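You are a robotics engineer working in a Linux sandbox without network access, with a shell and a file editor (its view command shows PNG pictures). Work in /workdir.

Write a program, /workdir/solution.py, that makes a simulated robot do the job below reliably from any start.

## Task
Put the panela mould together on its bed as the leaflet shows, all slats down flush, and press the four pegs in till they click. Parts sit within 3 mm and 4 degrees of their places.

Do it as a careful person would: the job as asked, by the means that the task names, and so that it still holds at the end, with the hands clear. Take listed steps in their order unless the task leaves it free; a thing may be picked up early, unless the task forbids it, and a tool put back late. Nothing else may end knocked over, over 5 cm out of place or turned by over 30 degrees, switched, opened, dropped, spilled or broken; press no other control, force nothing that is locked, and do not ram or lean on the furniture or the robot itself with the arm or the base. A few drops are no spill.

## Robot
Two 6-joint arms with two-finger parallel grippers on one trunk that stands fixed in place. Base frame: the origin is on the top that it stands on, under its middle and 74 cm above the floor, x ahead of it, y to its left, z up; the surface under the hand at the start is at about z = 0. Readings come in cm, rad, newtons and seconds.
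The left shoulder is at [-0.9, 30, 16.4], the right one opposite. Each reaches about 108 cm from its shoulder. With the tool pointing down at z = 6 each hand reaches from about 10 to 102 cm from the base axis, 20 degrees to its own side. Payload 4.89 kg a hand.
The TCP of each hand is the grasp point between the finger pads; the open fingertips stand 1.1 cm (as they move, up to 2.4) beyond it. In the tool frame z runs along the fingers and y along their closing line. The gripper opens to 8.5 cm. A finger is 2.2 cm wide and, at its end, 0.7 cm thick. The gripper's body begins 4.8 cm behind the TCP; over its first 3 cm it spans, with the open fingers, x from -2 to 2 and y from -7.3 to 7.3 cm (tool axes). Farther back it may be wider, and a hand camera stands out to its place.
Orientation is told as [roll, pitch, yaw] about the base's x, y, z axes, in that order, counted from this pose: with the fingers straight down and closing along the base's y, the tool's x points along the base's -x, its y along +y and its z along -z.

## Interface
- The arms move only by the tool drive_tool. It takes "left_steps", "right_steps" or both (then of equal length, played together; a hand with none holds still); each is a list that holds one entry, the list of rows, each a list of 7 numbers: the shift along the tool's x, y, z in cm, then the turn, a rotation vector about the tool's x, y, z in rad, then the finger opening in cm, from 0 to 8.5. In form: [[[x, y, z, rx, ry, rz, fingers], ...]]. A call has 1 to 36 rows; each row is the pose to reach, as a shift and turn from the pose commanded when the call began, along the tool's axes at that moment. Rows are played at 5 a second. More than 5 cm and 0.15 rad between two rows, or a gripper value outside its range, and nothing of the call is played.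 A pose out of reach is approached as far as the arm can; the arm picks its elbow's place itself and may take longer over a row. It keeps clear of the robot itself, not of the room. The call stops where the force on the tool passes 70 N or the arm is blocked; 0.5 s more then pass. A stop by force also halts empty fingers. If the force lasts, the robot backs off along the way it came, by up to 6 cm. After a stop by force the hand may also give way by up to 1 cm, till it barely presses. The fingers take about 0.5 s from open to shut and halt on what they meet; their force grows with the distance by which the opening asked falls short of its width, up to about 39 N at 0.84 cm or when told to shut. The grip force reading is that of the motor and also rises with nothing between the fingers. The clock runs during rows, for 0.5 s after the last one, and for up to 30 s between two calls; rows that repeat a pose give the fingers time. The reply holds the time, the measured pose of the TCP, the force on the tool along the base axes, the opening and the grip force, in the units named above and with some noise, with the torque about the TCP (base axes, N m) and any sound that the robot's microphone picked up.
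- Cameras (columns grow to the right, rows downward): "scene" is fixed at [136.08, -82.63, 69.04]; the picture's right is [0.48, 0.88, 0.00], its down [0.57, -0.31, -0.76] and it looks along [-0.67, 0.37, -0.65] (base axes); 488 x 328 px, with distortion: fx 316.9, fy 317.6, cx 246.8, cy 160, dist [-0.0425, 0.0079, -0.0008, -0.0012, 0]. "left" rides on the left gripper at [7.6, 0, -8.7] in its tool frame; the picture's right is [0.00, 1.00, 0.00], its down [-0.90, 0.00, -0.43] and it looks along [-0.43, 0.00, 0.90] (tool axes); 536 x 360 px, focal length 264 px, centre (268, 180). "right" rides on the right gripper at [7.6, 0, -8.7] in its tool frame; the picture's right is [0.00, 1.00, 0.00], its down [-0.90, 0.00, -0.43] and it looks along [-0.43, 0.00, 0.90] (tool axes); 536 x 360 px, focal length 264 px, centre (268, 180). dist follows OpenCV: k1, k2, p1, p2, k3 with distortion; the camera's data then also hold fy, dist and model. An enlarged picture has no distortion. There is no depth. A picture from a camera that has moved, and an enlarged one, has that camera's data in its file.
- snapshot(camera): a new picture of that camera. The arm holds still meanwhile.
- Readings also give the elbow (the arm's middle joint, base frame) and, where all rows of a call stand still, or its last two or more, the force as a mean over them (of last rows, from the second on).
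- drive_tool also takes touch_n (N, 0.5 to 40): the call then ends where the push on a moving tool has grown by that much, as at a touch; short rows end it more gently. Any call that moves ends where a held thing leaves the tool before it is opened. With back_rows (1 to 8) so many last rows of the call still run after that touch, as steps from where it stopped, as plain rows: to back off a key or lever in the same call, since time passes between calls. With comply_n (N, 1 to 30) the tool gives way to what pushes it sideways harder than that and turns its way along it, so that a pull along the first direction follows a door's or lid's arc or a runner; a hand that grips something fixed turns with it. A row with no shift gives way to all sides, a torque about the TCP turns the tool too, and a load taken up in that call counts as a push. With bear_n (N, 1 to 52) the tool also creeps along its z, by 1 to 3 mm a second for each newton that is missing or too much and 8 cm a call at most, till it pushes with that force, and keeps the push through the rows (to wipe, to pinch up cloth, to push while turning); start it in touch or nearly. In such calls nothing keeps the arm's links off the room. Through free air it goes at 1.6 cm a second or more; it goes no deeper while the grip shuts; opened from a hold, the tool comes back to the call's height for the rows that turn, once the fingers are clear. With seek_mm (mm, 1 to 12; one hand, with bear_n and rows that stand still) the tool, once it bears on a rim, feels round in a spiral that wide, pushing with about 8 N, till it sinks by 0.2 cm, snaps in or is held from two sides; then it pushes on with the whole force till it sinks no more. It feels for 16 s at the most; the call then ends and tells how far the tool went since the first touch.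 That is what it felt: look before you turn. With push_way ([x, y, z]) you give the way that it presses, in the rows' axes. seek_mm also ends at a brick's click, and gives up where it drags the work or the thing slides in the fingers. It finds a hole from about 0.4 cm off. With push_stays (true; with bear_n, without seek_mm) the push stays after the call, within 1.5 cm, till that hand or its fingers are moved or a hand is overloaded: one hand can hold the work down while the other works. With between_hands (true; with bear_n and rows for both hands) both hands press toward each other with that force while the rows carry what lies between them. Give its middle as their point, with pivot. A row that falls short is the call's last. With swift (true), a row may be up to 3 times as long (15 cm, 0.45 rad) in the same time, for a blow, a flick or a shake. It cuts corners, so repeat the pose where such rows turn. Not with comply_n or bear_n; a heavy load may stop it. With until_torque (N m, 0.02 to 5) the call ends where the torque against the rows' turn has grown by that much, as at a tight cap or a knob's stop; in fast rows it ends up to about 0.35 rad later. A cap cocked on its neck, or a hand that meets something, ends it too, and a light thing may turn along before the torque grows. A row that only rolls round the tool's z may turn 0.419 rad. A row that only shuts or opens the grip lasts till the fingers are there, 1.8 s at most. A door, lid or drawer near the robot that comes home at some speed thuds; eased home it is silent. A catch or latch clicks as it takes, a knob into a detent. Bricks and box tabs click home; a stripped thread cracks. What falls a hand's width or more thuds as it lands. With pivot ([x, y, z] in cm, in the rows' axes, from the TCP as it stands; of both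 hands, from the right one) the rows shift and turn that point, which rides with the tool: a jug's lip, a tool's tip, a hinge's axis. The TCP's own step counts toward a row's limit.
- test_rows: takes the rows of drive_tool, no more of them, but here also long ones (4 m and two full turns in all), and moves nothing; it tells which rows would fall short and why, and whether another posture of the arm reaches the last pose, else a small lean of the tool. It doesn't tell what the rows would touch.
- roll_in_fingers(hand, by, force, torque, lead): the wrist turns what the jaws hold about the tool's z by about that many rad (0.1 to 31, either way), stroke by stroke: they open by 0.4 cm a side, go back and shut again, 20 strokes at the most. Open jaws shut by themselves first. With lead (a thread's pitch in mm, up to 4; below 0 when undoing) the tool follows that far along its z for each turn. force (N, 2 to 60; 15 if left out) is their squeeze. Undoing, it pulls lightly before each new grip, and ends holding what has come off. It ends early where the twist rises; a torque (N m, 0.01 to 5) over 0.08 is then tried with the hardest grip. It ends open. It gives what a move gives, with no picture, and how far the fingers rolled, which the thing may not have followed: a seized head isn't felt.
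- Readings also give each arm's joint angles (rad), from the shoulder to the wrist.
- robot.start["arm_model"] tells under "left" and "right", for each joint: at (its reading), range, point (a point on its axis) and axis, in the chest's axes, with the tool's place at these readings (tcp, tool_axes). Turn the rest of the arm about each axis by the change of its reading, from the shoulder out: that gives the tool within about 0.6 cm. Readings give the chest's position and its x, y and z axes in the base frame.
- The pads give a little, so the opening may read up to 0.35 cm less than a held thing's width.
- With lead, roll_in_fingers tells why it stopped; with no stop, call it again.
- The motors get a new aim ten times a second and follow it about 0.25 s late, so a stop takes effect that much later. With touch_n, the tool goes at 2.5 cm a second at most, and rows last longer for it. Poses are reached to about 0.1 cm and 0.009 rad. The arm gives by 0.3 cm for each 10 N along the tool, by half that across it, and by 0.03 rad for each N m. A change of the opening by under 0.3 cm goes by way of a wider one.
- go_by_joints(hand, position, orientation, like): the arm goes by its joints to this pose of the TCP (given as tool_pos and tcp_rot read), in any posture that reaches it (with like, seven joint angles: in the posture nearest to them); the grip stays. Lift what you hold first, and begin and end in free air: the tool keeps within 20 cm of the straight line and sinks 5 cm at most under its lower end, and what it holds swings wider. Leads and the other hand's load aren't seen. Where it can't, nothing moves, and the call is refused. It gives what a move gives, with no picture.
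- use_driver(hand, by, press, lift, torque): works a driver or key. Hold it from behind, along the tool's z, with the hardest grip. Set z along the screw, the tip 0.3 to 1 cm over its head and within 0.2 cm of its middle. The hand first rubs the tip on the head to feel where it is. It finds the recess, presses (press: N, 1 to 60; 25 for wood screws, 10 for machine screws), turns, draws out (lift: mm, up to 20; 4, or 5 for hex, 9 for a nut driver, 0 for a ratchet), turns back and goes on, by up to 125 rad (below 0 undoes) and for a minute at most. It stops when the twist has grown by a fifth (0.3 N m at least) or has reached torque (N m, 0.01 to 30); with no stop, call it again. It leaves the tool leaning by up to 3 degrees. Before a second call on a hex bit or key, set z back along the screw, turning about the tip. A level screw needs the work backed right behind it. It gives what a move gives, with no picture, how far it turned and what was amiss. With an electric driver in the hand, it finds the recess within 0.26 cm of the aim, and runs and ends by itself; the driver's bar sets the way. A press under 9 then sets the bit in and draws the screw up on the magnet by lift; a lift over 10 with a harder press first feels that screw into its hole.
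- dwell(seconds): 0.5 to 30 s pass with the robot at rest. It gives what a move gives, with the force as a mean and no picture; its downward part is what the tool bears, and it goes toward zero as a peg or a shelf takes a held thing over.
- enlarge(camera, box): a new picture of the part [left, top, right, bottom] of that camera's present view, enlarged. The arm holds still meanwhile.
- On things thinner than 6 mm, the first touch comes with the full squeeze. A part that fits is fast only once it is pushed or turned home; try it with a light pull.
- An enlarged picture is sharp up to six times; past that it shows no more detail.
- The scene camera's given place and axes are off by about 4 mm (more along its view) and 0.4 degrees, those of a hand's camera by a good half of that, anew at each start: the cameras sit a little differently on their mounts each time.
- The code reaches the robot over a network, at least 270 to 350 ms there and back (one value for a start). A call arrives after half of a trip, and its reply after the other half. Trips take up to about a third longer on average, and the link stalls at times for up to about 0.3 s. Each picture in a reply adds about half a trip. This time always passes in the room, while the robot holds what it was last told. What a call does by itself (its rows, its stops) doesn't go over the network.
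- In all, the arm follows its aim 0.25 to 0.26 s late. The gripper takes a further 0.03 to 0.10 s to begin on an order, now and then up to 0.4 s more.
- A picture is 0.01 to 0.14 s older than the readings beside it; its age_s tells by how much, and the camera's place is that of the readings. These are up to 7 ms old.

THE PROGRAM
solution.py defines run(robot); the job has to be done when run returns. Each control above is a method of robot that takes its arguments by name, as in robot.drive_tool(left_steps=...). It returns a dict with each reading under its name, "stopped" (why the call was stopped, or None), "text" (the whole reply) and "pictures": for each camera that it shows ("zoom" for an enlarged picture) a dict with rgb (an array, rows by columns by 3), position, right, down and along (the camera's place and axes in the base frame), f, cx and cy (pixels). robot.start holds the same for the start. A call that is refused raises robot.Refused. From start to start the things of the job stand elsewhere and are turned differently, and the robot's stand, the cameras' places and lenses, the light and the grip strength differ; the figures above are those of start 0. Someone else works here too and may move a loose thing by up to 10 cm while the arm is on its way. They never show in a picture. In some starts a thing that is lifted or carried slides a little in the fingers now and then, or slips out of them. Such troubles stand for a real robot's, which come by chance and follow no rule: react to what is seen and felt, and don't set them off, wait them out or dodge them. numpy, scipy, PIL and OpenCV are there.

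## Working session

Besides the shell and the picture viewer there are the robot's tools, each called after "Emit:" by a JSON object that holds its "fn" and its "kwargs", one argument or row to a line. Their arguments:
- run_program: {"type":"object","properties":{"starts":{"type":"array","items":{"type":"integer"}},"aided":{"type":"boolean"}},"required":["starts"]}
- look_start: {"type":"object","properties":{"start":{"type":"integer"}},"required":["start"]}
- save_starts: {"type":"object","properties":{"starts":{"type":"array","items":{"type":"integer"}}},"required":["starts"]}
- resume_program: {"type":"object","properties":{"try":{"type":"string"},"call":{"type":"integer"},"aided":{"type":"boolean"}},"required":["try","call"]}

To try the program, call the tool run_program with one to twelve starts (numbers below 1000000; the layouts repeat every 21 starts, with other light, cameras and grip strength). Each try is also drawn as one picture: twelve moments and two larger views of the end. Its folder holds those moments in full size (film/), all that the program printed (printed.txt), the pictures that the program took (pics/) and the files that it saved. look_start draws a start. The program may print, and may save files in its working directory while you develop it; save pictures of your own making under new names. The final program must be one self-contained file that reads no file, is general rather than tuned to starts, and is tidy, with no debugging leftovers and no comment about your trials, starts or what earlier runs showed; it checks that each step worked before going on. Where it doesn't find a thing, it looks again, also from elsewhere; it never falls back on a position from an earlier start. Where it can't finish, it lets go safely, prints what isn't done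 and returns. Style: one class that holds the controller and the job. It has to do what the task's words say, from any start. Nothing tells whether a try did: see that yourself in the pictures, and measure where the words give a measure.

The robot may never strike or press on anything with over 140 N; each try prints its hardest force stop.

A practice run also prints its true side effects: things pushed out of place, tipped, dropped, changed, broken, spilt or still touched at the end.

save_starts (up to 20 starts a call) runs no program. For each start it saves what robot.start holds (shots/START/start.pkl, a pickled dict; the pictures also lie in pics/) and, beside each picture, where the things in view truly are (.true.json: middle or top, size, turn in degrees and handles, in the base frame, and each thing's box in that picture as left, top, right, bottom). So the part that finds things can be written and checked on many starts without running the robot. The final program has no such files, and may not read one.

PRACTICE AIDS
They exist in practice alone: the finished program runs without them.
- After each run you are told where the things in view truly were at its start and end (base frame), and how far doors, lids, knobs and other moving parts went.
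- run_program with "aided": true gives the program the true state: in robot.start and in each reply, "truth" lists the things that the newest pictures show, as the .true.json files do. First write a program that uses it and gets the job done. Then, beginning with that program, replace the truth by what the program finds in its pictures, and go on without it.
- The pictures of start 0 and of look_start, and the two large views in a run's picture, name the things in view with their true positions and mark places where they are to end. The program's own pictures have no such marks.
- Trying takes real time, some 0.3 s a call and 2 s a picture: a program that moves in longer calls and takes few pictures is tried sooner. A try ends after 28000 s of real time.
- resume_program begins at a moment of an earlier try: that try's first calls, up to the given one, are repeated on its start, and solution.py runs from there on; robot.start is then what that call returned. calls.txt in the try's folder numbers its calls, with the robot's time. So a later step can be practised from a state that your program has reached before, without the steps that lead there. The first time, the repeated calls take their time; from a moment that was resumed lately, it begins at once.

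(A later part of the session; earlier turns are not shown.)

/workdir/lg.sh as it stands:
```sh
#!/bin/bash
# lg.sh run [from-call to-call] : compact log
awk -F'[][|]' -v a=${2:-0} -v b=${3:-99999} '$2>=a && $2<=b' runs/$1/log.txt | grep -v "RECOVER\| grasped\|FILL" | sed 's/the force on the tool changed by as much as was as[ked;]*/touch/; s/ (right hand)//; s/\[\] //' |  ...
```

```bash
cd /workdir && cat src/e_plan.py
```

```text
# ---------------------------------------------------------------- keeping clear

BERTH = 1.8  # the gap kept on the way
LEAST = 0.14  # the narrowest gap that a finger goes into
OUT_OF_REACH = -99.0  # stands for the gap at a pose that the arm can't take
HOVER = 4.5  # how far from a part the fingers stop before they slide onto it
ALONG_BENCH = -45 * DEG
BENCH = pose((12, 12, 0), turn(ALONG_BENCH * Z))  # x runs along the middle of the bench
FURNITURE = joined([box((-50, 200), (-200, 200), (-5, 0)),  # the bench
                    box((-9, 9), (-9, 9), (0, 99)),  # the trunk
                    box((-99, 199), (-120, -87), (0, 99), BENCH),  # the wall
                    box((60, 199), (-120, -73), (0, 99), BENCH)])  # the cabinet on it
ALL_ROUND = np.arange(0, 360, 15) * DEG
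UNSEEN = box((-50, 33), (0, 70), (0, 14))  # the bench before the left arm, which the survey leaves out


def off_bench(point):
    """How far a point is outside the part of the bench that is well clear of its edges."""
    return distance(box((10, 115), (-30, 13), (-9, 99), BENCH), point[None])[0]


def worlds(things):
    """What stands on the bench, and the floor that it stands on: the bench's top and the boards.
    The floor is set a little low, since a fingertip may brush it."""
    frames, halves = joined([FURNITURE, solid_of(things)])
    flat = is_flat((frames, halves))
    return (frames[~flat], halves[~flat]), (raised(frames[flat], -0.1), halves[flat])


def bounds(solid):
    extent = np.einsum("nij,nj->ni", np.abs(solid[0][:, :3, :3]), solid[1])
    return solid[0][:, :3, 3] - extent, solid[0][:, :3, 3] + extent


def near_pairs(world, low, high):
    """The pairs of a box of the world and a span (from low to high) whose bounds overlap."""
    lows, highs = bounds(world)
    near = np.flatnonzero(((lows < high.max(axis=0)) & (highs > low.min(axis=0))).all(axis=1))
    meet = np.ones((len(near), len(low)), bool)
    for k in range(3):
        meet &= (lows[near, k, None] < high[:, k]) & (highs[near, k, None] > low[:, k])
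    i, j = np.nonzero(meet)
    return near[i], j


def gaps(solid, poses, world, ample):
    """For each pose of the solid, how far it is from the world at least, up to ample; below 0 they overlap."""
    least = np.full(len(poses), ample)
    if not len(poses):
        return least
    frames, halves = (poses[:, None] @ solid[0]).reshape(-1, 4, 4), np.tile(solid[1], (len(poses), 1))
    low, high = bounds((frames, halves))
    i, j = near_pairs(world, low - ample, high + ample)
    between = np.einsum("ni,nij->nj", frames[j, :3, 3] - world[0][i, :3, 3], world[0][i, :3, :3])
    near = norm(np.maximum(np.abs(between) - world[1][i], 0)) < norm(halves)[j] + ample
    i, j, between = i[near], j[near], between[near]
    axes = frames[j, :3, :3].transpose(0, 2, 1) @ world[0][i, :3, :3]
    own = np.broadcast_to(np.eye(3), axes.shape)
    ways = unit(np.concatenate([own, axes, np.cross(own[:, :, None], axes[:, None]).reshape(-1, 9, 3) + 1e-6], axis=1))
    apart = (np.abs(dot(ways, between[:, None])) - dot(np.abs(ways), world[1][i, None])
             - dot(np.abs(ways @ axes.transpose(0, 2, 1)), halves[j, None]))
    np.minimum.at(least, j // len(solid[1]), apart.max(axis=1))
    return least


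def arm_gaps(hand, tools, world, ample):
    """For each pose of the tool, the least gap that the arm leaves to the world, up to ample."""
    joints, links = arm_at(hand, tools)
    least, left = np.full(len(tools), OUT_OF_REACH), np.flatnonzero(within_range(joints))
    if len(left):
        least[left] = ample
        for (a, b), radius, count in zip(links[:, :, left], LINK_RADII, LINK_SPHERES):
            centres = np.linspace(a, b, count, axis=1).reshape(-1, 3)
            i, j = near_pairs(world, centres - radius - ample, centres + radius + ample)
            local = np.einsum("ni,nij->nj", centres[j] - world[0][i, :3, 3], world[0][i, :3, :3])
            np.minimum.at(least, left[j // count], norm(np.maximum(np.abs(local) - world[1][i], 0)) - radius)
    return least


def clearance(hand, tools, load, world, ample=1.0):
    """The same for the arm together with its load, a solid in the tool's frame."""
    least = arm_gaps(hand, tools, world, ample)
    left = least > OUT_OF_REACH
    least[left] = np.minimum(least[left], gaps(load, tools[left], world, ample))
    return least


@cache
def hand_solid(opening):
    return joined([fingers(min(opening, WIDEST)), BODY])


def route(hand, start, goal, load, world, flare):
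    """Rows that take the tool from start to goal, or None. From the gaps at its ends
    the way has to widen by flare for each cm, till it has a good berth."""
    ends = np.array([start, goal])
    end_gaps = clearance(hand, ends, load, world, BERTH + 0.2)

    def clear(tools):
        away = norm(tools[:, None, :3, 3] - ends[:, :3, 3])
        needed = np.minimum((end_gaps - 0.1 + flare * away).min(axis=1), BERTH)
        return clearance(hand, tools, load, world, BERTH + 0.2) > np.maximum(needed, min(end_gaps[0], 0) - 0.1)

    if end_gaps[1] < 0:
        return None
    stops = []
    for (here, there), rise, pull in product((ends, ends[::-1]), (0, 4, 9, 16, 26), (0, 9, 22)):
        place = here[:3, 3] + rise * Z + pull * unit((SHOULDER * MIRROR[hand] - here[:3, 3]) * (1, 1, 0))
        plumb = turn_onto(here[:3, 2], -Z) @ here[:3, :3]
        stops += [pose(place, axes) for axes in (here[:3, :3], plumb, there[:3, :3])]
    stops = np.concatenate([ends, np.array(stops)[clear(np.array(stops))]])
    stances = np.array([stance(hand, stop) for stop in stops])
    apart = stances[:, None] - stances
    lengths = norm(apart[..., :3]) + 8 * norm(apart[..., 3:]) + 2
    checked = set()
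    while len(checked) < 400:
        total, before = dijkstra(np.where(np.isfinite(lengths), lengths, 0), indices=1, return_predecessors=True)
        if not np.isfinite(total[0]):
            break
        chain = [0]
        while chain[-1] != 1:
            chain.append(before[chain[-1]])
        for a, b in zip(chain, chain[1:]):
            if (a, b) not in checked:
                checked.add((a, b))
                if not clear(path_through(hand, stops[[a, b]], 1.5)).all():
                    lengths[a, b] = lengths[b, a] = np.inf
                    break
        else:
            return path_through(hand, stops[chain])
    return None


def viewpoints(target, points, count, aways, tool, load, world):
    """Poses of the right hand, the nearest first, whose camera sees the points from different sides."""
    options = combinations(aways, np.arange(0, 360, 20) * DEG, np.array([42, 54, 66, 78, 89]) * DEG)
    tools = np.array([looking_at(target, *option) for option in options])
    fine = (clearance("right", tools, load, world, BERTH + 1) > BERTH) & (tools[:, 2, 3] > 13)
    tools, eyes = tools[fine], (tools[fine] @ CAMERA)[:, :3, 3]
    seen = np.array([1 - hidden(world, points, eye, 0.1).mean() for eye in eyes])
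    merits, chosen = 3 * seen - 0.04 * options[fine, 0] - 0.3 * options[fine, 2], []
    for _ in range(min(count, len(tools))):
        travel = norm(np.array([stance("right", other) - stance("right", tool) for other in tools])[:, 3:])
        alikeness = (unit(eyes - target) @ unit(eyes[chosen] - target).T).max(axis=1, initial=0.5)
        chosen.append(np.argmax(merits - 0.12 * travel - 2 * (1 - angle_of(alikeness))))
        tool = tools[chosen[-1]]
    return tools[chosen]


# ---------------------------------------------------------------- grips
# A grip is the pose of the tool in the frame of the part that it holds.

def pinches(kind, frame, width, face, enough, tips, slants, cost=0.0):
    """Grips that shut along the frame's y on a face (points, of which enough make a full hold), with the
    fingertips at one of the (x, z) tips and the fingers at one of the slants (degrees) from straight down."""
    tools = np.array([pose((x, 0, z), turn(slant * DEG * Y) @ DOWN) for (x, z), slant in product(tips, slants)])
    across, _, along = np.moveaxis(within((tools, None), face), 2, 0)
    touched = (np.abs(across) < 1.0) & (np.abs(along + 1.6) < 1.5)
    count = np.maximum(touched.sum(axis=1), 1)
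    middles = carry(frame, touched @ face / count[:, None])
    lopsided = dot(touched, across) / count
    costs = cost + 3 * np.maximum(1 - count / enough, 0) + lopsided ** 2 + 0.1 * abs(middles[:, 0])
    tilts = 0.55 * (-along * touched).max(axis=1) / width
    tools = frame @ tools @ pose((0, 0, -fingertip(width)))
    keep = touched.sum(axis=1) > enough / 2
    keep[keep] = gaps(hand_solid(width + 0.7), tools[keep], SHAPES[kind].solid, 0.3) > 0.25
    return tools[keep], np.full(keep.sum(), width), costs[keep], middles[keep], tilts[keep]


@cache
def grips_of(kind):
    """The grips of a part, with their widths, their costs, the middles of what the pads touch, and
    by how much the hand may be tilted against the part, which then turns as the fingers shut."""
    rolled = [pose(axes=turn(quarter * np.pi / 2 * X)) for quarter in range(4)]
    if kind == "peg":
        head, shaft = spaced(-0.9, 0.8, 0.1)[:, None] * Z, spaced(-5.2, -1.1, 0.1)[:, None] * Z
        families = [(rolled[0], 2 * HEAD_RADIUS, head, 16, product(spaced(-1.2, 1.2, 0.3), repeat=2),
                     range(-120, 121, 10)),
                    (rolled[0], 2 * SHAFT_RADIUS, shaft, 18, product(spaced(-0.6, 0.6, 0.2), spaced(-4.9, -2.5, 0.6)),
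                     [side * slant for side in (1, -1) for slant in range(60, 151, 15)], 1.0)]
        ends = np.array([*ring(HEAD_HALF * Z, HEAD_RADIUS - BEVEL)[:, 0], *[-PEG_TIP * Z] * 12])
        for frame, skew, pitch in product(rolled[1::2], range(-18, 19, 6), range(-14, 15, 7)):
            frame = pose(SHAPES[kind].middle, turn(skew * DEG * frame[:3, 2]) @ turn(pitch * DEG * X)) @ frame
            families.append((frame, PEG_TIP + HEAD_HALF + 0.1, carry(inverse(frame), ends), 28,
                             product(spaced(-1.2, 1.2, 0.2), spaced(-1.05, 0.3, 0.15)), [0], 3 + abs(skew) / 12))
    else:
        families, (x, y, z) = [], SHAPES[kind].half
        for frame, (width, height) in zip(rolled, [(y, z), (z, y)] * 2):
            face = combinations(spaced(0.1 - x, x - 0.1, 0.25), [0], spaced(0.1 - height, height - 0.1, 0.2))
            for side in (1, -1):
                face = face[distance(SHAPES[kind].solid, carry(frame, face + side * (width - 0.05) * Y)) < 0]
            depths = (1.5, 1.9, 2.4, 2.9) if height == z else (0.75, 0.95, 1.5)
            tips = list(product(spaced(1 - x, x - 1, 0.52), height - np.array(depths)))
            enough = 85 if height == z else 38
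            families += [(frame, 2 * width, face, enough, tips, [slant]) for slant in range(-60, 61, 15)]
            families += [(frame, 2 * width, face, enough, [(end * (x - 3), 0)], [90 * end]) for end in (1, -1)]
        if kind == "long slat":
            tooth = x - BEAM_AT[1] - (2.2 + PLAY) / 2
            face = combinations(spaced(0.1 - y, y - 0.1, 0.2), [0], spaced(0.1, z - 0.3, 0.2))
            families += [(pose((end * (x - tooth / 2), 0, 0), turn(np.pi / 2 * Z)), tooth, face, 22,
                          product(spaced(-0.6, 0.6, 0.2), spaced(0.3, 2.1, 0.3)), range(-150, 151, 10), 3.0)
                         for end in (1, -1)]
    columns = zip(*[pinches(kind, *family) for family in families])
    return Record(**dict(zip(("poses", "widths", "costs", "middles", "tilts"), map(np.concatenate, columns))))


def spins_of(kind):
    """The turns about its own z that leave a part as it was."""
    return np.array([pose(axes=turn(angle * Z)) for angle in (ALL_ROUND if kind == "peg" else (0, np.pi))])


def squared(kind, place):
    """A part's pose; a peg's is spun so that its y is level."""
    if kind != "peg":
        return place
    return pose(place[:3, 3], turn(heading(place[:3, 2]) * Z) @ turn(angle_of(place[2, 2]) * Y))


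def raised(tools, rise):
    return pose((0, 0, rise)) @ tools


def drawn_back(tools, by):
    """The poses from which the fingers slide onto a part: above it where they can, else behind it."""
    closing = tools[..., :3, 1]
    way = np.where(np.abs(tools[..., 2:3, 2]) > 0.3, unit(Z - closing[..., 2:] * closing), -tools[..., :3, 2])
    tools = tools.copy()
    tools[..., :3, 3] += by * way
    return tools


def awkwardness(hand, tools):
    """A cost for leaning the tool and for nearing the ends of the joints' ranges."""
    joints = np.concatenate([arm_at(hand, batch)[0] for batch in batches(tools, 5000)])
    slack = np.minimum(joints - JOINT_RANGES[:, 0], JOINT_RANGES[:, 1] - joints).min(axis=1)
    lean = angle_of(-tools[:, 2, 2])
    return np.where(slack > 0, 1.2 * lean ** 2 + 0.3 * lean + 3 * np.maximum(0.3 - slack, 0), np.inf)


def tightness(gap):
    return np.where(gap > LEAST, 0.9 / np.clip(gap, LEAST, 0.9) - 1, np.inf)


def put_costs(hand, tools, width, rises, world):
    """The cost of bringing a part down by these rises to each pose of the tool, and letting go there."""
    costs = awkwardness(hand, tools)
    least = np.ones(len(tools))
    for rise, opening in [(0, width), *product(rises, [width + 1.0])]:
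        left = np.flatnonzero(np.isfinite(costs) & (least > LEAST))
        least[left] = np.minimum(least[left], clearance(hand, raised(tools[left], rise), hand_solid(opening), world))
    return costs + tightness(least)


def seat_costs(kind, slot, world):
    """For each grip of a part, the cost of bringing it into the slot with the right hand."""
    grips, spins = grips_of(kind), spins_of(kind)[::2 if kind == "peg" else 1]
    costs = np.full(len(grips.costs), np.inf)
    fit_for_it = (grips.poses[:, 2, 2] < -0.4) & np.isclose(grips.widths, 2 * SHAPES[kind].half[1])
    if fit_for_it.any():
        tools = (raised(slot.pose, slot.release) @ spins[:, None] @ grips.poses[fit_for_it]).reshape(-1, 4, 4)
        each = put_costs("right", tools, 2 * SHAPES[kind].half[1], (0, 2, slot.hover - slot.release), world)
        costs[fit_for_it] = each.reshape(len(spins), -1).min(axis=0)
    return costs


def pick_costs(tools, width, world, floor, part):
    """For each pose of the tool: the cost of sliding the fingers onto a part there, and the best opening for it."""
    openings = np.minimum(width + np.array([0.7, 1.2, 2.0, 3.0]), WIDEST)
    costs = np.full((len(openings), len(tools)), np.inf)
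    left, least = np.arange(len(tools)), np.ones(len(tools))
    for row, opening in enumerate([width, *openings], -1):
        low = clearance("right", tools[left], hand_solid(opening), floor)
        least[left] = np.minimum(least[left], np.where(low > LEAST, low + 0.2, low))
        left = left[least[left] > LEAST]
        least[left] = np.minimum(least[left], clearance("right", tools[left], hand_solid(opening), world))
        left = left[least[left] > LEAST]
        if row >= 0:
            on_way = [clearance("right", drawn_back(tools[left], back), hand_solid(opening), joined([world, part]))
                      for back in (0, 2, HOVER)]
            costs[row, left] = tightness(np.min([least[left], *on_way], axis=0)) + 0.03 * opening
    return costs.min(axis=0), openings[costs.argmin(axis=0)]


def best_pick(part, later, world, floor, spurned):
    """The cheapest way for the right hand to take a part, given what each grip costs later on; or None.
    The floor is what lies flat under the part, and spurned are poses of the tool that have failed."""
    grips, spins = grips_of(part.kind), squared(part.kind, part.pose) @ spins_of(part.kind)
    tilts = np.zeros(1) if part.kind == "peg" else np.arange(-49, 50, 7) * DEG
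    usable = np.isfinite(later)[:, None] & (np.abs(tilts) < np.maximum(grips.tilts, 0.13)[:, None])
    g, t, s = np.nonzero(np.repeat(usable[..., None], len(spins), axis=2))
    askew = turns_about(X, tilts[t])
    tools = spins[s] @ stacked(grips.middles[g], askew) @ stacked(-grips.middles[g], np.eye(3)) @ grips.poses[g]
    costs = later[g] + grips.costs[g] + 3 * np.abs(tilts[t]) + awkwardness("right", tools)
    costs[tools[:, 2, 2] > -0.35] = np.inf
    for tool in spurned:
        costs += 3 * (norm(tools[:, :3, 3] - tool[:3, 3]) < 2) * (np.abs(tools[:, :3, 1] @ tool[:3, 1]) > 0.9)
    order, best = np.argsort(costs)[:np.isfinite(costs).sum()], Record(cost=np.inf)
    for batch in batches(order, 400):
        batch = batch[costs[batch] < best.cost - 0.2]
        for width in np.unique(grips.widths[g[batch]]):
            some = batch[grips.widths[g[batch]] == width]
            totals, openings = pick_costs(tools[some], width, world, floor, solid_of([part]))
            totals += costs[some] + BERTH - arm_gaps("right", tools[some], world, BERTH)
            if totals.min() < best.cost:
                i = totals.argmin()
                best = Record(cost=totals[i], tool=tools[some][i], grip=grips.poses[g[some][i]], width=width,
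                              opening=openings[i])
    return best if np.isfinite(best.cost) else None


def top_of(part, share):
    """A spot on top of a part: on a peg's head, or that share of the way from a slat's middle to its end."""
    if part.kind == "peg":
        return part.pose[:3, 3] + HEAD_HALF * Z
    half = SHAPES[part.kind].half
    return carry(part.pose, share * half * X) + half[1:] @ np.abs(part.pose[2, 1:3]) * Z


def touches(spots, leans, yaws):
    """Poses of the right hand that put its shut fingertips on the spots, leaning outward by these degrees."""
    outward = np.cross(unit((spots[0] - SHOULDER) * (1, 1, 0)), Z)
    return np.array([pose(spot, turn(lean * DEG * outward) @ turn(yaw * Z) @ DOWN) @ pose(-fingertip(0) * Z)
                     for spot, lean, yaw in product(spots, leans, yaws)])


def stroke_costs(tools, shift, world):
    """For each pose of the right hand, the cost of coming down to it with shut fingers and shifting from there."""
    costs = awkwardness("right", tools)
    for by in (3 * Z, *spaced(0, 1, 2 / max(norm(shift), 2))[:, None] * shift):
        left = np.flatnonzero(np.isfinite(costs))
        gap = clearance("right", shifted(tools[left], by), hand_solid(0), world)
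        costs[left] = np.maximum(costs[left], awkwardness("right", tools[left]) + tightness(gap))
    return costs


def best_stroke(part, shift, world):
    """How a fingertip best shifts a part: a slat by drawing on its top, a peg by pushing its head."""
    if part.kind == "peg":
        way, aside = unit(shift), np.cross(Z, unit(shift))
        behind = part.pose[:3, 3] - 2.8 * way
        spots = [behind + off * aside + rise * Z for off in (0, -0.4, 0.4, -0.8, 0.8) for rise in (0.2, 0.37, 0.55)]
        tools = touches(spots, (0, -8, 15), heading(aside) + np.array([0, np.pi]))
        costs = 2 * norm(tools[:, :3, 3] + fingertip(0) * tools[:, :3, 2] - behind)
        costs[gaps(hand_solid(0), tools, solid_of([part]), 1.0) < LEAST] = np.inf
        shift = shift + way
    else:
        tools = touches([top_of(part, share) for share in (0, -0.5, 0.5)], (0, 20, 35), ALL_ROUND)
        costs = 0.3 * norm((tools[:, :3, 3] - part.pose[:3, 3])[:, :2])
    costs += stroke_costs(tools, shift, world)
    return Record(cost=costs.min(), tool=tools[costs.argmin()], shift=shift)


def best_shift(part, later, world, floor):
    """The stroke that best brings a part to where it can be gripped, or None."""
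    around, middle = joined([world, floor]), part.pose[:3, 3]
    body = box(*[(-0.5, 0.5)] * 3) if part.kind == "peg" else SHAPES[part.kind].solid  # a peg's shaft will follow
    lies_flat = part.kind != "peg" and abs(part.pose[2, 1]) > 0.7
    options = []
    for length, angle in product((3, 6, 9, 13, 18), np.arange(0, 360, 5) * DEG):
        shift = length * turn((heading(level_axis(part.kind, part.pose)) + angle) * Z) @ X
        places = np.array([shifted(part.pose, share * shift + 0.15 * Z) for share in spaced(0, 1, 1 / length)])
        room = gaps(body, places, around, 1.0)
        if room.min() > min(room[0], 0.1) - 0.1:
            cost = 0.3 * length + 6 * (not lies_flat) * abs(np.sin(angle))
            options.append((cost + 2 * max(off_bench(middle + shift) - off_bench(middle), 0), shift))
    best, tried = Record(cost=np.inf), []
    for cost, shift in sorted(options, key=lambda option: option[0]):
        if cost + 3 < best.cost and len(tried) < 24 and all(norm(shift - other) > 2 for other in tried):
            stroke = best_stroke(part, shift, around)
            if cost + stroke.cost + 3 < best.cost:
                tried.append(shift)
                way = best_pick(Record(kind=part.kind, pose=shifted(part.pose, shift)), later, world, floor, [])
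                stroke.cost += cost + (way.cost if way else 30)
                best = min(best, stroke, key=lambda one: one.cost)
    return best if np.isfinite(best.cost) else None


def rests_of(kind):
    """The ways round that a part may be laid down, and their costs. One that is let go aslant has a little to fall."""
    if kind == "peg":
        rests = [(turn((83 + slope) * DEG * Y) @ turn(spin * Z), abs(slope) / 6)
                 for slope, spin in product((0, -20, 20, -40, 40), ALL_ROUND)]
    else:
        rests = [(turn(slope * DEG * Y) @ turn(roll * DEG * X), 2 * bool(slope or roll) + abs(slope) / 8)
                 for slope, roll in product((0, -25, 25, -50, 50), (0, 90, 180, 270))]
    return map(np.array, zip(*rests))


def rest_costs(kind):
    """For each grip of a part, the cost of laying the part down with it."""
    rests, costs = rests_of(kind)
    return (costs + 4 * angle_of(-grips_of(kind).poses[:, :3, 2] @ rests[:, 2].T) ** 2).min(axis=1)


def places_to_rest(hand, held, boards, world):
    """Poses of the tool that lay what it holds on a free patch of a board, the best first."""
    kind = held.part.kind
    rests, costs = rests_of(kind)
    spots = np.concatenate([carry(board.pose, list(product((-7, 0, 7), (-6, 0, 6), [BOARD_TOP]))) for board in boards])
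    depths = -(SHAPES[kind].outline[:, 0] @ rests[:, 2].T).min(axis=0)
    downward = np.flatnonzero(rests[:, 2] @ held.grip[:3, 2] < -0.3)
    rest, spot, yaw, drop = combinations(downward, range(len(spots)), range(0, 360, 30), (1, 6, 15)).T
    places = stacked(spots[spot] + (depths[rest] + drop / 10)[:, None] * Z, turns_about(Z, yaw * DEG) @ rests[rest])
    tools = places @ held.grip
    costs = costs[rest] + awkwardness(hand, tools) + drop / 3 + 0.05 * norm(spots - boards[0].pose[:3, 3])[spot]
    totals = np.full(len(costs), np.inf)
    for batch in batches(np.argsort(costs), 1000):
        if costs[batch[0]] < totals.min():
            crowding = 4 - gaps(SHAPES[kind].solid, places[batch], world[0], 4.0)
            totals[batch] = costs[batch] + np.where(crowding < 3.5, crowding, np.inf)
            totals[batch] += put_costs(hand, tools[batch], held.width, (0, HOVER), joined(world))
    return tools[np.argsort(totals)[:np.isfinite(totals).sum()]]


def handovers(held, spots, world):
    """Ways for the left hand to take a slat by its end and hold it upright for the right one, the best first."""
    kind, grips = held.part.kind, grips_of(held.part.kind)
    spot, height, yaw, roll = combinations(range(len(spots)), (16, 18, 21), range(0, 360, 15), (0, 90, 180, 270)).T
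    upright = stacked(spots[spot] + height[:, None] * Z, turns_about(Z, yaw * DEG))
    offered = upright @ stacked(np.zeros((len(roll), 3)), turns_about(X, roll * DEG))
    load = joined([hand_solid(held.width + 1), moved(inverse(held.grip), SHAPES[kind].solid)])
    costs = awkwardness("right", offered @ held.grip) + 0.2 * height + 0.3 * spot
    costs[clearance("right", offered @ held.grip, load, world, 2.0) < BERTH] = np.inf
    ways = []
    for i in np.flatnonzero(np.abs(grips.poses[:, 0, 2]) > 0.99):
        grip, width = grips.poses[i], grips.widths[i]
        if gaps(hand_solid(width + 3), grip[None], moved(held.grip, hand_solid(held.width + 2)), 2.0)[0] < BERTH:
            continue
        total = costs + grips.costs[i] + 0.5 * width
        for tools in (offered @ grip, drawn_back(offered @ grip, 6), upright @ grip, drawn_back(upright @ grip, 6)):
            total += awkwardness("left", tools) / 2
            total[clearance("left", tools, hand_solid(width + 3), joined([world, UNSEEN])) < 0.9] = np.inf
        wound = arm_at("left", offered @ grip)[0][:, 5] - arm_at("left", upright @ grip)[0][:, 5]
        total += 0.5 * np.abs(wound) + awkwardness("right", upright @ pose((0, 0, 8), DOWN)).clip(max=9)
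        ways += [Record(cost=total[k], offer=offered[k] @ held.grip, upright=upright[k] @ grip, grip=grip, width=width)
                 for k in np.argsort(total)[:10] if np.isfinite(total[k])]
    return sorted(ways, key=lambda way: way.cost)
```

```bash
cd /workdir && ./lg.sh 024_start1041 400 470 200; grep -a " grasped" runs/024_start1041/log.txt | tail -2; sed -n 411,420p runs/024_start1041/calls.txt | cut -c1-300
```

```text
[400|824|171]    stop stopped in row 5: the force on the tool changed by as muc (77.22 -40.28 13.60|h-179.9 t179.6) [-0.2, -0.1, 1.0] 0.0
[401|826|171]      ['heard: snap'] (77.28 -40.21 11.08|h180.0 t179.6) [-2.8, -0.2, 21.5] 0.0
[411|853|176]  take_in #35 4  peg(79.09 -47.34 1.13|h150.2 t83.3)0.77 [0, 0, 0, 1]
[414|862|178]  grasp right (81.64 -46.34 3.02|h-158.7 t173.3) w1.0 o1.7 cost9.8 grip (2.20 0.00 -2.50|h180.0 t90.0)
[418|870|178]    stop stopped in row 3: the held thing left the tool; the comma (81.51 -46.31 5.04|h-158.7 t173.4) [0.1, 0.1, 1.9] 0.0
[418|870|178]   !! pick the peg slipped out of the right hand 
[418|870|178] CHECK_MOULD
[428|888|181]   !! MOVED #36 bed (63.01 -38.95 -0.00|h135.0 t0.0) (63.20 -38.97 -0.00|h136.4 t0.0)
[428|888|184]  look_into #37 long False rrrls score 0.23 misfit 0.29 [ 0.12 -0.07 -0.04] [0.23 0.04 0.75]
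[428|888|186]  look_into #38 long False rrrls score 0.20 misfit 0.25 [-0.14 -0.06 -0.03] [0.03 0.09 0.63]
[428|888|189]  look_into #39 long False rrrls score 0.24 misfit 0.33 [-0.29 -0.04 -0.04] [0.45 0.1  0.55]
[428|888|190]  look_into #40 cros False rrrls score 0.20 misfit 0.32 [-0.09  0.21 -0.02] [-0.11 -0.05  0.59]
[428|888|192]  look_into #41 cros False rrrls score 0.19 misfit 0.21 [-0.02  0.03 -0.07] [-6.11 -0.07  0.43]
[428|888|193]  look_into #42 end  False rrrls score 0.22 misfit 1.08 [-0.13 -0.3   1.  ] [ 3.16 -0.1   0.45]
[428|888|195]  look_into #43 end  False rrrls score 0.19 misfit 2.05 [-0.1  -0.21  1.95] [-3.54 -0.44  0.2 ]
[428|888|196]  look_into #44 peg False rrrls score 0.24 misfit 0.83 [ 0.43  0.06 -0.2 ] [ 2.84 11.37  0.88]
[428|888|196]  look_into #45 peg False rrrls score 0.18 misfit 1.20 [ 0.63  0.13 -0.1 ] [ 9.29 10.82 -0.42]
[428|888|197]  look_into #46 peg False rrrls score 0.10 misfit 0.63 [ 0.04  0.14 -0.51] [-3.51  3.53  0.73]
[428|888|197]  look_into #47 peg False rrrls score 0.06 misfit 0.59 [-0.02  0.03 -0.36] [ 0.73  4.22 -0.41]
[428|888|197] LOOK_FOR_LOST
[436|923|205]   !! MOVED #48 rack (89.23 -60.03 0.00|h44.2 t0.0) (89.34 -60.37 0.00|h43.9 t0.0)
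[436|923|291]  take_in #49 4 anyhow cros(65.06 -40.67 4.88|h-133.2 t0.3)0.46 cros(59.93 -35.91 4.80|h-133.0 t0.2)0.41 end (70.54 -45.72 4.89|h-133.3 t0.3)0.42 peg(79.47 -48.41 1.10|h179.6 t83.2)0.73 [
[436|923|291] SEARCH
[464|1030|293]   !! MOVED #50 rack (89.34 -60.37 0.00|h43.9 t0.0) (89.58 -60.57 0.00|h44.1 t0.0)
[464|1030|303]  take_in #51 10   [0, 2, 1, 1]
[464|1030|410]  take_in #52 10 anyhow  [0, 2, 1, 1]
[377|785|167]  grasped right w 1.93 err [ 0.01 -0.03  0.02] [0.6, -0.1, 0.4]
[417|868|178]  grasped right w 0.88 err [0.02 0.07 0.03] [0.2, 0.5, 2.4]
411 853.7 s enlarge
412 861.5 s drive_tool
413 861.9 s enlarge
414 862.5 s enlarge
415 864.8 s drive_tool
416 866.8 s drive_tool
417 868.3 s drive_tool
418 869.7 s drive_tool
419 871.6 s drive_tool
420 876.3 s drive_tool
```

```bash
cd /workdir && cat src/b_shapes.py | sed -n 1,214p
```

```text
# ---------------------------------------------------------------- the things of the job
# An outline is an array of edge samples: place, direction and the normals of the two faces.

SLAT_HEIGHT = 3.6
PLAY = 0.15  # a notch is this much wider than what it takes
BEVEL = 0.2
BED_TOP = 3.1
LONG_AT = (-6.2, 0.0, 6.2)  # across the bed
CROSS_AT = (-3.5, 3.5)  # along the bed
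BEAM_AT = (-11.0, 11.0)
HOLE_AT = (-9.1, 9.1)  # along a beam
HOLE_RADIUS = 0.55
HEAD_RADIUS, HEAD_HALF, SHAFT_RADIUS, PEG_TIP = 1.0, 1.0, 0.48, 6.0
BOARD_TOP = 1.0
RACK_AT, RACK_HALF, RACK_TOP = 8.6, 1.75, 4.6
RACK_HOLES = (-10.5, -3.5, 3.5, 10.5)


def edge(a, b, first, second, step):
    count = max(1, round(norm(b - a) / step))
    share = (np.arange(count)[:, None] + 0.5) / count
    rest = np.broadcast_to([unit(b - a), first, second], (count, 3, 3))
    return np.concatenate([(a + share * (b - a))[:, None], rest], axis=1)


def prism(profile, ys, frame=np.eye(4), step=0.4):
    """Outline of an anticlockwise (x, z) profile drawn out along y."""
    corners = np.array([(x, 0.0, z) for x, z in profile])
    onward = np.roll(corners, -1, axis=0)
    normals = unit(np.cross(Y, onward - corners))
    edges = []
    for i, (a, b) in enumerate(zip(corners, onward)):
        edges.append(edge(a + ys[0] * Y, a + ys[1] * Y, normals[i - 1], normals[i], step))
        if norm(b - a) > 2 * BEVEL:
            edges += [edge(a + y * Y, b + y * Y, normals[i], side, step) for y, side in zip(ys, (-Y, Y))]
    outline = np.concatenate(edges) @ frame[:3, :3].T
    outline[:, 0] += frame[:3, 3]
    return outline


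def block(xs, ys, zs, frame=np.eye(4), step=0.4):
    return prism([(xs[0], zs[0]), (xs[1], zs[0]), (xs[1], zs[1]), (xs[0], zs[1])], ys, frame, step)


def ring(centre, radius, normal=Z, count=12):
    angles = np.arange(count) * 2 * np.pi / count
    out = np.stack([np.cos(angles), np.sin(angles), 0 * angles], axis=1)
    face = np.broadcast_to(normal, out.shape)
    return np.stack([centre + radius * out, np.cross(Z, out), face, face], axis=1)


def shape(outline, solid, patches, corners, half, middle=(0, 0, 0.5)):
    """patches: for each colour, points that have it, with their normals. corners: where edges
    along x begin. The samples are shuffled, so that the first few are spread over the whole thing."""
    shuffle = np.random.default_rng(0).permutation
    return Record(outline=shuffle(outline), solid=solid, patches={key: shuffle(some) for key, some in patches.items()},
                  corners=np.array(corners), half=half, middle=np.array(middle), skin=skin(solid, 0.7))


def slat_shape(colour, length, thickness, notches, notches_up, holes=()):
    x, y, z = length / 2, thickness / 2, SLAT_HEIGHT / 2
    frame = np.eye(4) if notches_up else pose(axes=turn(np.pi * X))
    profile, stops = [(-x, -z), (x, -z), (x, z)], [x]
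    for middle, takes in sorted(notches, reverse=True):
        a, b = middle + (takes + PLAY) / 2, middle - (takes + PLAY) / 2
        profile += [(a + BEVEL, z), (a, z - BEVEL), (a, 0), (b, 0), (b, z - BEVEL), (b - BEVEL, z)]
        stops += [a, b]
    teeth = list(zip(stops[::2], stops[1::2] + [-x]))
    outline = [prism(profile + [(-x, z)], (-y, y), frame)]
    outline += [ring((at, 0, side * z), HOLE_RADIUS, side * Z) for at in holes for side in (-1, 1)]
    solid = joined([box((-x, x), (-y, y), (-z, 0), frame)] + [box(t, (-y, y), (0, z), frame) for t in teeth])
    patches = []
    for at in spaced(0.7 - x, x - 0.7, 1.2):
        for side in (1, -1) if any(b + 0.4 < at < a - 0.4 for a, b in teeth) else (-1,):
            patches += [[(at, way * y, side * z / 2), way * Y] for way in (-1, 1)]
            if all(abs(at - hole) > 0.9 for hole in holes):
                patches.append([(at, 0, side * z), side * Z])
    half, patches = np.array([x, y, z]), np.array(patches) @ frame[:3, :3].T
    corners = [(-x, side, -z) for side in (-y, y)] + [(b - BEVEL * (b == -x) + BEVEL, side, z)
                                                      for _, b in teeth for side in (-y, y)]
    return shape(np.concatenate(outline), solid, {colour: patches}, carry(frame, corners), half, frame[:3, 2] * -0.5)


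def flat_patches(xs, ys, z, frame=np.eye(4)):
    return np.array([[carry(frame, (x, y, z)), frame[:3, 2]] for x in xs for y in ys])


def bed_shape():
    x, y, top = 15.48, 11.2, 4.35
    outline = [block((-x, x), (-y, y), (0, BED_TOP), step=0.7)]
    solid = [box((-x, x), (-y, y), (0, BED_TOP))]
    outline += [ring((a, b, BED_TOP), HOLE_RADIUS, count=20) for a in BEAM_AT for b in HOLE_AT]
    for end in (0, np.pi):
        frame = pose(axes=turn(end * Z))
        bar = [(14.08, BED_TOP), (x, BED_TOP), (x, top), (14.4, top), (14.08, top - 0.3)]
        outline.append(prism(bar, (-8.5, 8.5), frame, 0.6))
        solid.append(box((14.08, x), (-8.5, 8.5), (BED_TOP, top), frame))
        frame = frame @ pose(axes=turn(-np.pi / 2 * Z))
        for a, b in ((-8.5, -6.875), (-5.525, -0.675), (0.675, 5.525), (6.875, 8.5)):
            tooth = [(a, BED_TOP), (b, BED_TOP), (b, top - 0.3), (b - 0.3, top), (a + 0.3, top), (a, top - 0.3)]
            outline.append(prism(tooth, (12.47, 14.08), frame, 0.5))
            solid.append(box((a, b), (12.47, 14.08), (BED_TOP, top), frame))
    patches = flat_patches((-14, -7, 0, 7, 14), (-10, 10), BED_TOP)
    corners = list(product([-x], (-y, y), [BED_TOP]))
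    return shape(np.concatenate(outline), joined(solid), {"grey": patches}, corners, np.array([x, y, top]))


def board_shape(rack):
    """A board that slats are laid out on; one of the two carries the rack for the pegs."""
    x, y = 15.0, 13.0
    outline, solid = [block((-x, x), (-y, y), (0, BOARD_TOP), step=0.8)], [box((-x, x), (-y, y), (0, BOARD_TOP))]
    around = [flat_patches((-16.5, 16.5), (-9, -3, 3, 9), 0), flat_patches((-9, -3, 3, 9), (-14.5, 14.5), 0)]
    patches = {"grey": flat_patches((-14, -7, 0, 7, 14), (-12, -4, 4, 12), BOARD_TOP), "pale": np.concatenate(around)}
    corners = list(product([-x], (-y, y), [BOARD_TOP]))
    if rack:
        sizes = (-13, 13), (RACK_AT - RACK_HALF, RACK_AT + RACK_HALF), (BOARD_TOP, RACK_TOP)
        outline += [block(*sizes, step=0.6)] + [ring((at, RACK_AT, RACK_TOP), HOLE_RADIUS) for at in RACK_HOLES]
        solid.append(box(*sizes))
        patches = {"pale": flat_patches((-12, -7, 0, 7, 12), (RACK_AT - 1, RACK_AT + 1), RACK_TOP)}
        corners = list(product([-13], sizes[1], [RACK_TOP]))
    return shape(np.concatenate(outline), joined(solid), patches, corners, np.array([x, y, RACK_TOP]))


def leaflet_shape():
    """A sheet that leans back from its lower edge, on a foot."""
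    x, length, depth = 21.0, 30.0, 19.3
    sheet = pose((0, 0, 0.1), turn(62 * DEG * X))
    outline = block((-x, x), (0, length), (-0.2, 0), sheet, 1.0)
    steps = [box((-x, x), (0.53 * h, depth), (0, h)) for h in (4.0, 10.0, 16.0)]
    solid = joined([box((-x, x), (0, length), (-0.3, 0), sheet), box((-x, x), (0, depth), (0, 0.3))] + steps)
    patches = flat_patches((-20, -10, 0, 10, 20), (1, 13.5, 25.5), 0, sheet)
    corners = carry(sheet, list(product([-x], (0, length), [0])))
    return shape(outline, solid, {"white": patches}, corners, np.array([x, depth, length]))


def peg_shape():
    """A turned part, of whose edges only those on its silhouette show."""
    profile = np.array([(0, 0, -PEG_TIP), (0.25, 0, -PEG_TIP), (SHAFT_RADIUS, 0, 0.8 - PEG_TIP),
                        (SHAFT_RADIUS, 0, -HEAD_HALF), (HEAD_RADIUS, 0, -HEAD_HALF),
                        (HEAD_RADIUS, 0, HEAD_HALF - BEVEL), (HEAD_RADIUS - BEVEL, 0, HEAD_HALF), (0, 0, HEAD_HALF)])
    normals = unit(np.cross(Y, np.diff(profile, axis=0)))
    half_facet = turn(7.5 * DEG * Z)
    facet = [edge(profile[i], profile[i + 1], half_facet @ normals[i], half_facet.T @ normals[i], 0.2)
             for i in (1, 2, 4)]
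    facet += [np.array([[profile[i], Y, normals[i - 1], normals[i]]]) for i in (1, 4, 5, 6)]
    outline = np.concatenate([np.concatenate(facet) @ turn(angle * Z) for angle in np.arange(0, 360, 15) * DEG])
    sizes = (HEAD_RADIUS, (-HEAD_HALF, HEAD_HALF)), (SHAFT_RADIUS, (-PEG_TIP, -HEAD_HALF))
    solid = joined([box((-0.9 * r, 0.9 * r), (-0.52 * r, 0.52 * r), zs, pose(axes=turn(angle * DEG * Z)))
                    for r, zs in sizes for angle in (0, 60, 120)])
    inside = [*(CORNERS * 0.55), *(spaced(-5.4, -1.5, 0.6)[:, None] * Z)]
    return shape(outline, solid, {"black": np.array([[point, 0 * Z] for point in inside])}, [],
                 np.array([HEAD_RADIUS, HEAD_RADIUS, PEG_TIP]), (0, 0, -2.5))


LONG_NOTCHES = [(at, 1.2) for at in CROSS_AT] + [(at, 2.2) for at in BEAM_AT]
CROSS_NOTCHES = [(at, 1.2) for at in LONG_AT]
SHAPES = {
    "bed": bed_shape(),
    "rack": board_shape(True),
    "board": board_shape(False),
    "leaflet": leaflet_shape(),
    "long slat": slat_shape("pale", 28.0, 1.2, LONG_NOTCHES, True),
    "cross slat": slat_shape("red", 17.0, 1.2, CROSS_NOTCHES, False),
    "end beam": slat_shape("red", 21.0, 2.2, CROSS_NOTCHES, False, HOLE_AT),
    "peg": peg_shape(),
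}
PARTS = {"long slat": 3, "cross slat": 2, "end beam": 2, "peg": 4}  # in the leaflet's order
FIXTURES = ("bed", "rack", "board", "leaflet")


def solid_of(things):
    return joined([moved(thing.pose, SHAPES[thing.kind].solid) for thing in things])


def is_flat(solid):
    """Which of the boxes are the bench's top or a board."""
    return (solid[1][:, :2].min(axis=1) > 12) & (solid[0][:, 2, 3] < BOARD_TOP)


# ---------------------------------------------------------------- the hand

CAMERA = pose((7.6, 0, -8.7), np.array([Y, unit(np.array([-0.9029, 0, -0.4298])),
                                        unit(np.array([-0.4298, 0, 0.9029]))]).T)
WIDEST = 8.5


def fingertip(opening):
    """How far the fingertips stand beyond the TCP."""
    return -3.37 + np.sqrt(5.77 ** 2 - (opening / 2 - 0.6) ** 2)


def link(a, b, half_x, radius):
    """A box along the line between two (y, z) points of the tool frame."""
    a, b = np.array([0, *a]), np.array([0, *b])
    way = unit(b - a)
    frame = pose(a, np.array([X, way, np.cross(X, way)]).T)
    return box((-half_x, half_x), (-radius, norm(b - a) + radius), (-radius, radius), frame)


def fingers(opening):
    y, tip = opening / 2, fingertip(opening)
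    knee = (5.6 + 0.11 * opening, -6.2 - 0.28 * opening)
    finger = joined([box((-1.1, 1.1), (y, y + 0.7), (tip - 3.75, tip)),
                     box((-0.75, 0.75), (y + 0.7, y + 1.35), (tip - 4, tip - 0.6)),
                     link((y + 0.7, tip - 4.45), (y + 2.6, tip - 5.05), 1.4, 0.55),
                     link((y + 2.6, tip - 5.05), knee, 1.5, 0.6),
                     link((y + 0.7, tip - 4.5), (1.3, -7.7), 1.95, 0.6)])
    return joined([finger, moved(pose(axes=turn(np.pi * Z)), finger), box((-1.6, 1.6), (-2.6, 2.6), (-8, -4.8))])


BODY = joined([box((-2, 2), (-4.3, 4.3), (-10, -6.5)), box((-5.6, -3), (-1.8, 1.8), (-12, -8.3)),
               box((-1.6, 1.6), (-1.5, 1.5), (-2.8, 0.1), CAMERA), box((3.5, 7), (-0.6, 0.6), (-12.8, -10.3))])
```

```bash
cd /workdir && cp -r src src_bak6 && grep -a "MOVED" runs/02*/log.txt | cut -c1-190 | head -30; cat rp.py; cat src/a_geo.py | sed -n 1,162p
```

```text
runs/020_start72/log.txt:[49|147|81]   !! MOVED #3 rack (86.67 -59.90 0.00|h45.0 t0.0) (86.59 -59.78 0.00|h44.9 t0.0)
runs/020_start72/log.txt:[79|207|95]   !! MOVED #7 rack (86.59 -59.78 0.00|h44.9 t0.0) (86.65 -59.87 0.00|h45.0 t0.0)
runs/021_start1002/log.txt:[159|370|110]   !! MOVED #13 leaflet (40.40 -48.32 0.00|h139.6 t0.0) (40.35 -47.95 0.00|h140.0 t0.0)
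runs/021_start1008/log.txt:[111|258|95]   !! MOVED #9 rack (91.39 -61.87 -0.00|h49.1 t0.0) (91.30 -61.81 -0.00|h49.1 t0.0)
runs/021_start1008/log.txt:[312|636|170]   !! MOVED #28 rack (91.30 -61.81 -0.00|h49.1 t0.0) (91.39 -61.85 -0.00|h49.1 t0.0)
runs/021_start1012/log.txt:[121|274|99]   !! MOVED #10 rack (85.95 -58.16 0.00|h43.7 t0.0) (85.94 -58.05 0.00|h43.8 t0.0)
runs/021_start1013/log.txt:[262|548|152]   !! MOVED #23 board (42.12 -16.24 -0.00|h46.3 t0.0) (42.24 -16.30 -0.00|h46.6 t0.0)
runs/022_start1015/log.txt:[49|160|80]   !! MOVED #3 bed (62.04 -41.51 -0.00|h-44.9 t0.0) (61.93 -41.41 -0.00|h-45.0 t0.0)
runs/022_start1015/log.txt:[465|1532|211]   !! MOVED #42 bed (61.93 -41.41 -0.00|h-45.0 t0.0) (62.03 -41.52 -0.00|h-44.9 t0.0)
runs/022_start1017/log.txt:[64|269|100]   !! MOVED #4 bed (62.95 -38.83 0.00|h135.0 t0.0) (62.82 -38.69 0.00|h135.0 t0.0)
runs/022_start1017/log.txt:[232|926|313]   !! MOVED #22 bed (62.82 -38.69 0.00|h135.0 t0.0) (62.95 -38.84 0.00|h135.0 t0.0)
runs/022_start1019/log.txt:[49|180|91]   !! MOVED #3 bed (62.24 -39.57 -0.00|h138.0 t0.0) (62.16 -39.44 -0.00|h137.9 t0.0)
runs/022_start1019/log.txt:[112|430|122]   !! MOVED #10 rack (88.77 -59.90 -0.00|h45.8 t0.0) (88.76 -59.78 -0.00|h45.8 t0.0)
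runs/022_start1019/log.txt:[124|471|124]   !! MOVED #12 bed (62.16 -39.44 -0.00|h137.9 t0.0) (62.25 -39.60 -0.00|h138.0 t0.0)
runs/022_start1019/log.txt:[390|1365|234]   !! MOVED #38 rack (88.76 -59.78 -0.00|h45.8 t0.0) (88.79 -59.91 -0.00|h45.9 t0.0)
runs/023_start1024/log.txt:[83|234|107]   !! MOVED #6 rack (86.69 -59.82 0.00|h45.1 t0.0) (86.65 -59.71 0.00|h45.1 t0.0)
runs/023_start1024/log.txt:[191|441|150]   !! MOVED #17 board (42.04 -15.22 -0.00|h-135.0 t0.0) (42.05 -15.08 -0.00|h-135.0 t0.0)
runs/023_start1032/log.txt:[106|278|119]   !! MOVED #9 leaflet (48.95 -55.39 0.00|h143.3 t0.0) (48.79 -55.48 0.00|h144.1 t0.0)
runs/023_start1033/log.txt:[110|269|108]   !! MOVED #9 rack (85.87 -58.14 -0.00|h43.7 t0.0) (85.89 -58.02 -0.00|h43.8 t0.0)
runs/023_start1034/log.txt:[241|512|159]   !! MOVED #21 board (42.16 -16.30 -0.00|h46.4 t0.0) (42.31 -16.34 -0.00|h46.6 t0.0)
runs/023_start1037/log.txt:[49|144|82]   !! MOVED #3 bed (64.31 -43.44 -0.00|h-43.0 t0.0) (64.22 -43.32 -0.00|h-43.1 t0.0)
runs/023_start1037/log.txt:[240|536|180]   !! MOVED #22 bed (64.22 -43.32 -0.00|h-43.1 t0.0) (64.41 -43.50 -0.00|h-42.7 t0.0)
runs/023_start1037/log.txt:[476|1135|346]   !! MOVED #43 leaflet (48.06 -56.25 0.00|h135.3 t0.0) (47.75 -56.05 0.00|h135.3 t0.0)
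runs/023_start1037/log.txt:[496|1204|376]   !! MOVED #48 bed (64.41 -43.50 -0.00|h-42.7 t0.0) (64.23 -43.36 -0.00|h-42.8 t0.0)
runs/023_start1038/log.txt:[49|147|83]   !! MOVED #3 rack (86.62 -59.84 0.00|h45.0 t0.0) (86.56 -59.74 0.00|h44.9 t0.0)
runs/023_start1038/log.txt:[418|917|268]   !! MOVED #38 rack (86.56 -59.74 0.00|h44.9 t0.0) (86.62 -59.84 0.00|h45.0 t0.0)
runs/023_start1044/log.txt:[141|327|124]   !! MOVED #12 board (39.29 -17.66 0.00|h45.0 t0.0) (39.44 -17.73 -0.00|h45.0 t0.0)
runs/024_start1037/log.txt:[49|141|74]   !! MOVED #3 bed (64.33 -43.43 -0.00|h137.0 t0.0) (64.21 -43.33 -0.00|h137.0 t0.0)
runs/024_start1039/log.txt:[140|310|102]   !! MOVED #12 board (43.63 -14.39 -0.00|h-135.5 t0.0) (43.66 -14.25 -0.00|h-135.5 t0.0)
runs/024_start1039/log.txt:[205|426|124]   !! MOVED #19 board (43.66 -14.25 -0.00|h-135.5 t0.0) (43.65 -14.42 -0.00|h-135.5 t0.0)
"""replay helpers: dumps(run), state(run,k), views(run,d)"""
from dev import *
import pickle
exec(compile(open('/workdir/src/f_job.py').read(),'f_job','exec'))
def dumps(run):
    f=open(f'/workdir/runs/{run}/dump.pkl','rb');L=[None]
    while True:
        try: L.append(pickle.load(f))
        except EOFError: return L
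def picfile(run,n,name):
    if n==0: return f'/workdir/runs/{run}/pics/000_{name}.png'
    C=[int(l.split()[0]) for l in open(f'/workdir/runs/{run}/calls.txt') if 'enlarge' in l or 'snapshot' in l]
    F=sorted((f for f in glob.glob(f'/workdir/runs/{run}/pics/*.png') if not os.path.basename(f).startswith('000')),key=lambda f:int(os.path.basename(f).split('_')[0]))
    return F[C.index(n)+len(F)-len(C)]
def things_of(d,key='things'): return [Record(**t) for t in d[key]]
def views(run,d,D=None):
    D=D or dumps(run); T=[x['tints'] for x in D[1:] if x['tints']][-1]; cams={}
    for n in T: cams[n]=new_camera(); cams[n].tints=np.tile(T[n],(8,1))
    V=[]
    for v in d['views']:
        w=make_view(load(picfile(run,v['n'],v['name'])),cams[v['name']],v['opening']); w.pose=v['pose']; w.blocked=v['blocked']; w.name=v['name']; V.append(w)
    return V
def P(T): return '(%.2f %.2f %.2f|h%.1f t%.1f)' % (*T[:3, 3], heading(T[:3, 0]) / DEG, np.arccos(np.clip(T[2, 2], -1, 1)) / DEG)
def show(run,ks,out,k=1,nc=4):
    D=dumps(run);L=[]
    for i in ks:
        T=things_of(D[i]); L+=[draw(v,T,k) for v in views(run,D[i],D)]
    save(out,grid(L,nc))
if __name__=='__main__': show(sys.argv[1],map(int,sys.argv[2:]),'v/a.png')
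"""Assemble the panela mould: long slats, cross slats, end beams, then the four pegs.

Lengths are in cm and angles in rad. A pose is a 4 x 4 matrix in the base frame. A slat's own
x runs along it and its z points up as it sits in the mould; a peg's origin is the middle of its
head and its z points from the tip to the head.
"""
from contextlib import suppress
from functools import cache, partial
from itertools import product
from types import SimpleNamespace as Record

import cv2
import numpy as np
from scipy.sparse.csgraph import dijkstra
from scipy.spatial.transform import Rotation

# ---------------------------------------------------------------- poses

DEG = np.pi / 180
X, Y, Z = np.eye(3)
DOWN = np.diag([-1.0, 1.0, -1.0])  # the tool's axes at roll = pitch = yaw = 0
CORNERS = np.array(list(product((-1.0, 1.0), repeat=3)))


def dot(a, b):
    return np.einsum("...i,...i->...", a, b)


def norm(v):
    return np.sqrt(dot(v, v))


def unit(v):
    return v / np.maximum(norm(v), 1e-9)[..., None]


def turn(vector):
    """Rotation matrix of a rotation vector."""
    return cv2.Rodrigues(np.asarray(vector, float))[0]


def turns_about(axis, angles):
    return Rotation.from_rotvec(angles[:, None] * axis).as_matrix()


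def turn_of(matrix):
    return Rotation.from_matrix(matrix[:3, :3]).as_rotvec()


def turn_onto(a, b):
    """The least rotation that takes the direction a to b."""
    axis = np.cross(a, b)
    return turn(unit(axis) * np.arctan2(norm(axis), a @ b))


def pose(place=(0, 0, 0), axes=None):
    matrix = np.eye(4)
    matrix[:3, 3] = place
    if axes is not None:
        matrix[:3, :3] = axes
    return matrix


def stacked(places, axes):
    """Many poses at once."""
    matrices = np.tile(np.eye(4), (len(places), 1, 1))
    matrices[:, :3, 3], matrices[:, :3, :3] = places, axes
    return matrices


def inverse(matrix):
    return pose(-matrix[:3, :3].T @ matrix[:3, 3], matrix[:3, :3].T)


def carry(matrix, points):
    return np.asarray(points) @ matrix[:3, :3].T + matrix[:3, 3]


def shifted(matrix, by):
    return pose(by) @ matrix


def heading(vector):
    return np.arctan2(vector[1], vector[0])


def angle_of(cosine):
    return np.arccos(np.clip(cosine, -1, 1))


def wrap(angle):
    return (angle + np.pi) % (2 * np.pi) - np.pi


def combinations(*choices):
    """All ways to take one of each of the choices, as rows."""
    return np.array(list(product(*choices)))


def batches(items, size):
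    return np.array_split(items, len(items) // size + 1)


def spaced(low, high, step):
    """Evenly spaced numbers from low to high, at most step apart."""
    return np.linspace(low, high, int(np.ceil((high - low) / step - 1e-9)) + 1)


# ---------------------------------------------------------------- solids
# A solid is a set of boxes: (their poses, their half sizes).

NOTHING = np.empty((0, 4, 4)), np.empty((0, 3))


def box(xs, ys, zs, frame=np.eye(4)):
    low, high = np.sort([xs, ys, zs], axis=1).T
    return (frame @ pose((low + high) / 2))[None], ((high - low) / 2)[None]


def joined(solids):
    return tuple(np.concatenate(column) for column in zip(NOTHING, *solids))


def moved(matrix, solid):
    return matrix @ solid[0], solid[1]


def within(solid, points):
    """The points in each box's own frame: boxes x points x 3."""
    return (points[None] - solid[0][:, None, :3, 3]) @ solid[0][:, :3, :3]


def box_distances(solid, points):
    """Signed distances: boxes x points."""
    x, y, z = np.moveaxis(np.abs(within(solid, points)) - solid[1][:, None], 2, 0)
    outside = np.sqrt(np.maximum(x, 0) ** 2 + np.maximum(y, 0) ** 2 + np.maximum(z, 0) ** 2)
    return outside + np.minimum(np.maximum(np.maximum(x, y), z), 0)


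def distance(solid, points):
    return box_distances(solid, points).min(axis=0, initial=99.0)


def hidden(solid, points, eye, shrink):
    """Which points the solid hides from the eye."""
    if not len(solid[1]) or not len(points):
        return np.zeros(len(points), bool)
    start = within(solid, points)
    way = within(solid, eye[None]) - start + 1e-9
    half = np.maximum(solid[1][:, None] - shrink, 0.01)
    a, b = (-half - start) / way, (half - start) / way
    enter, leave = np.minimum(a, b).max(axis=2), np.maximum(a, b).min(axis=2)
    return ((enter < leave) & (leave > 0) & (enter < 1)).any(axis=0)


def skin(solid, step):
    """Points on the faces of the boxes."""
    points = []
    for frame, half in zip(*solid):
        grid = combinations(*[spaced(-h, h, step) for h in half])
        points.append(carry(frame, grid[(np.abs(grid) > half - 1e-6).any(axis=1)]))
    return np.concatenate(points)
```

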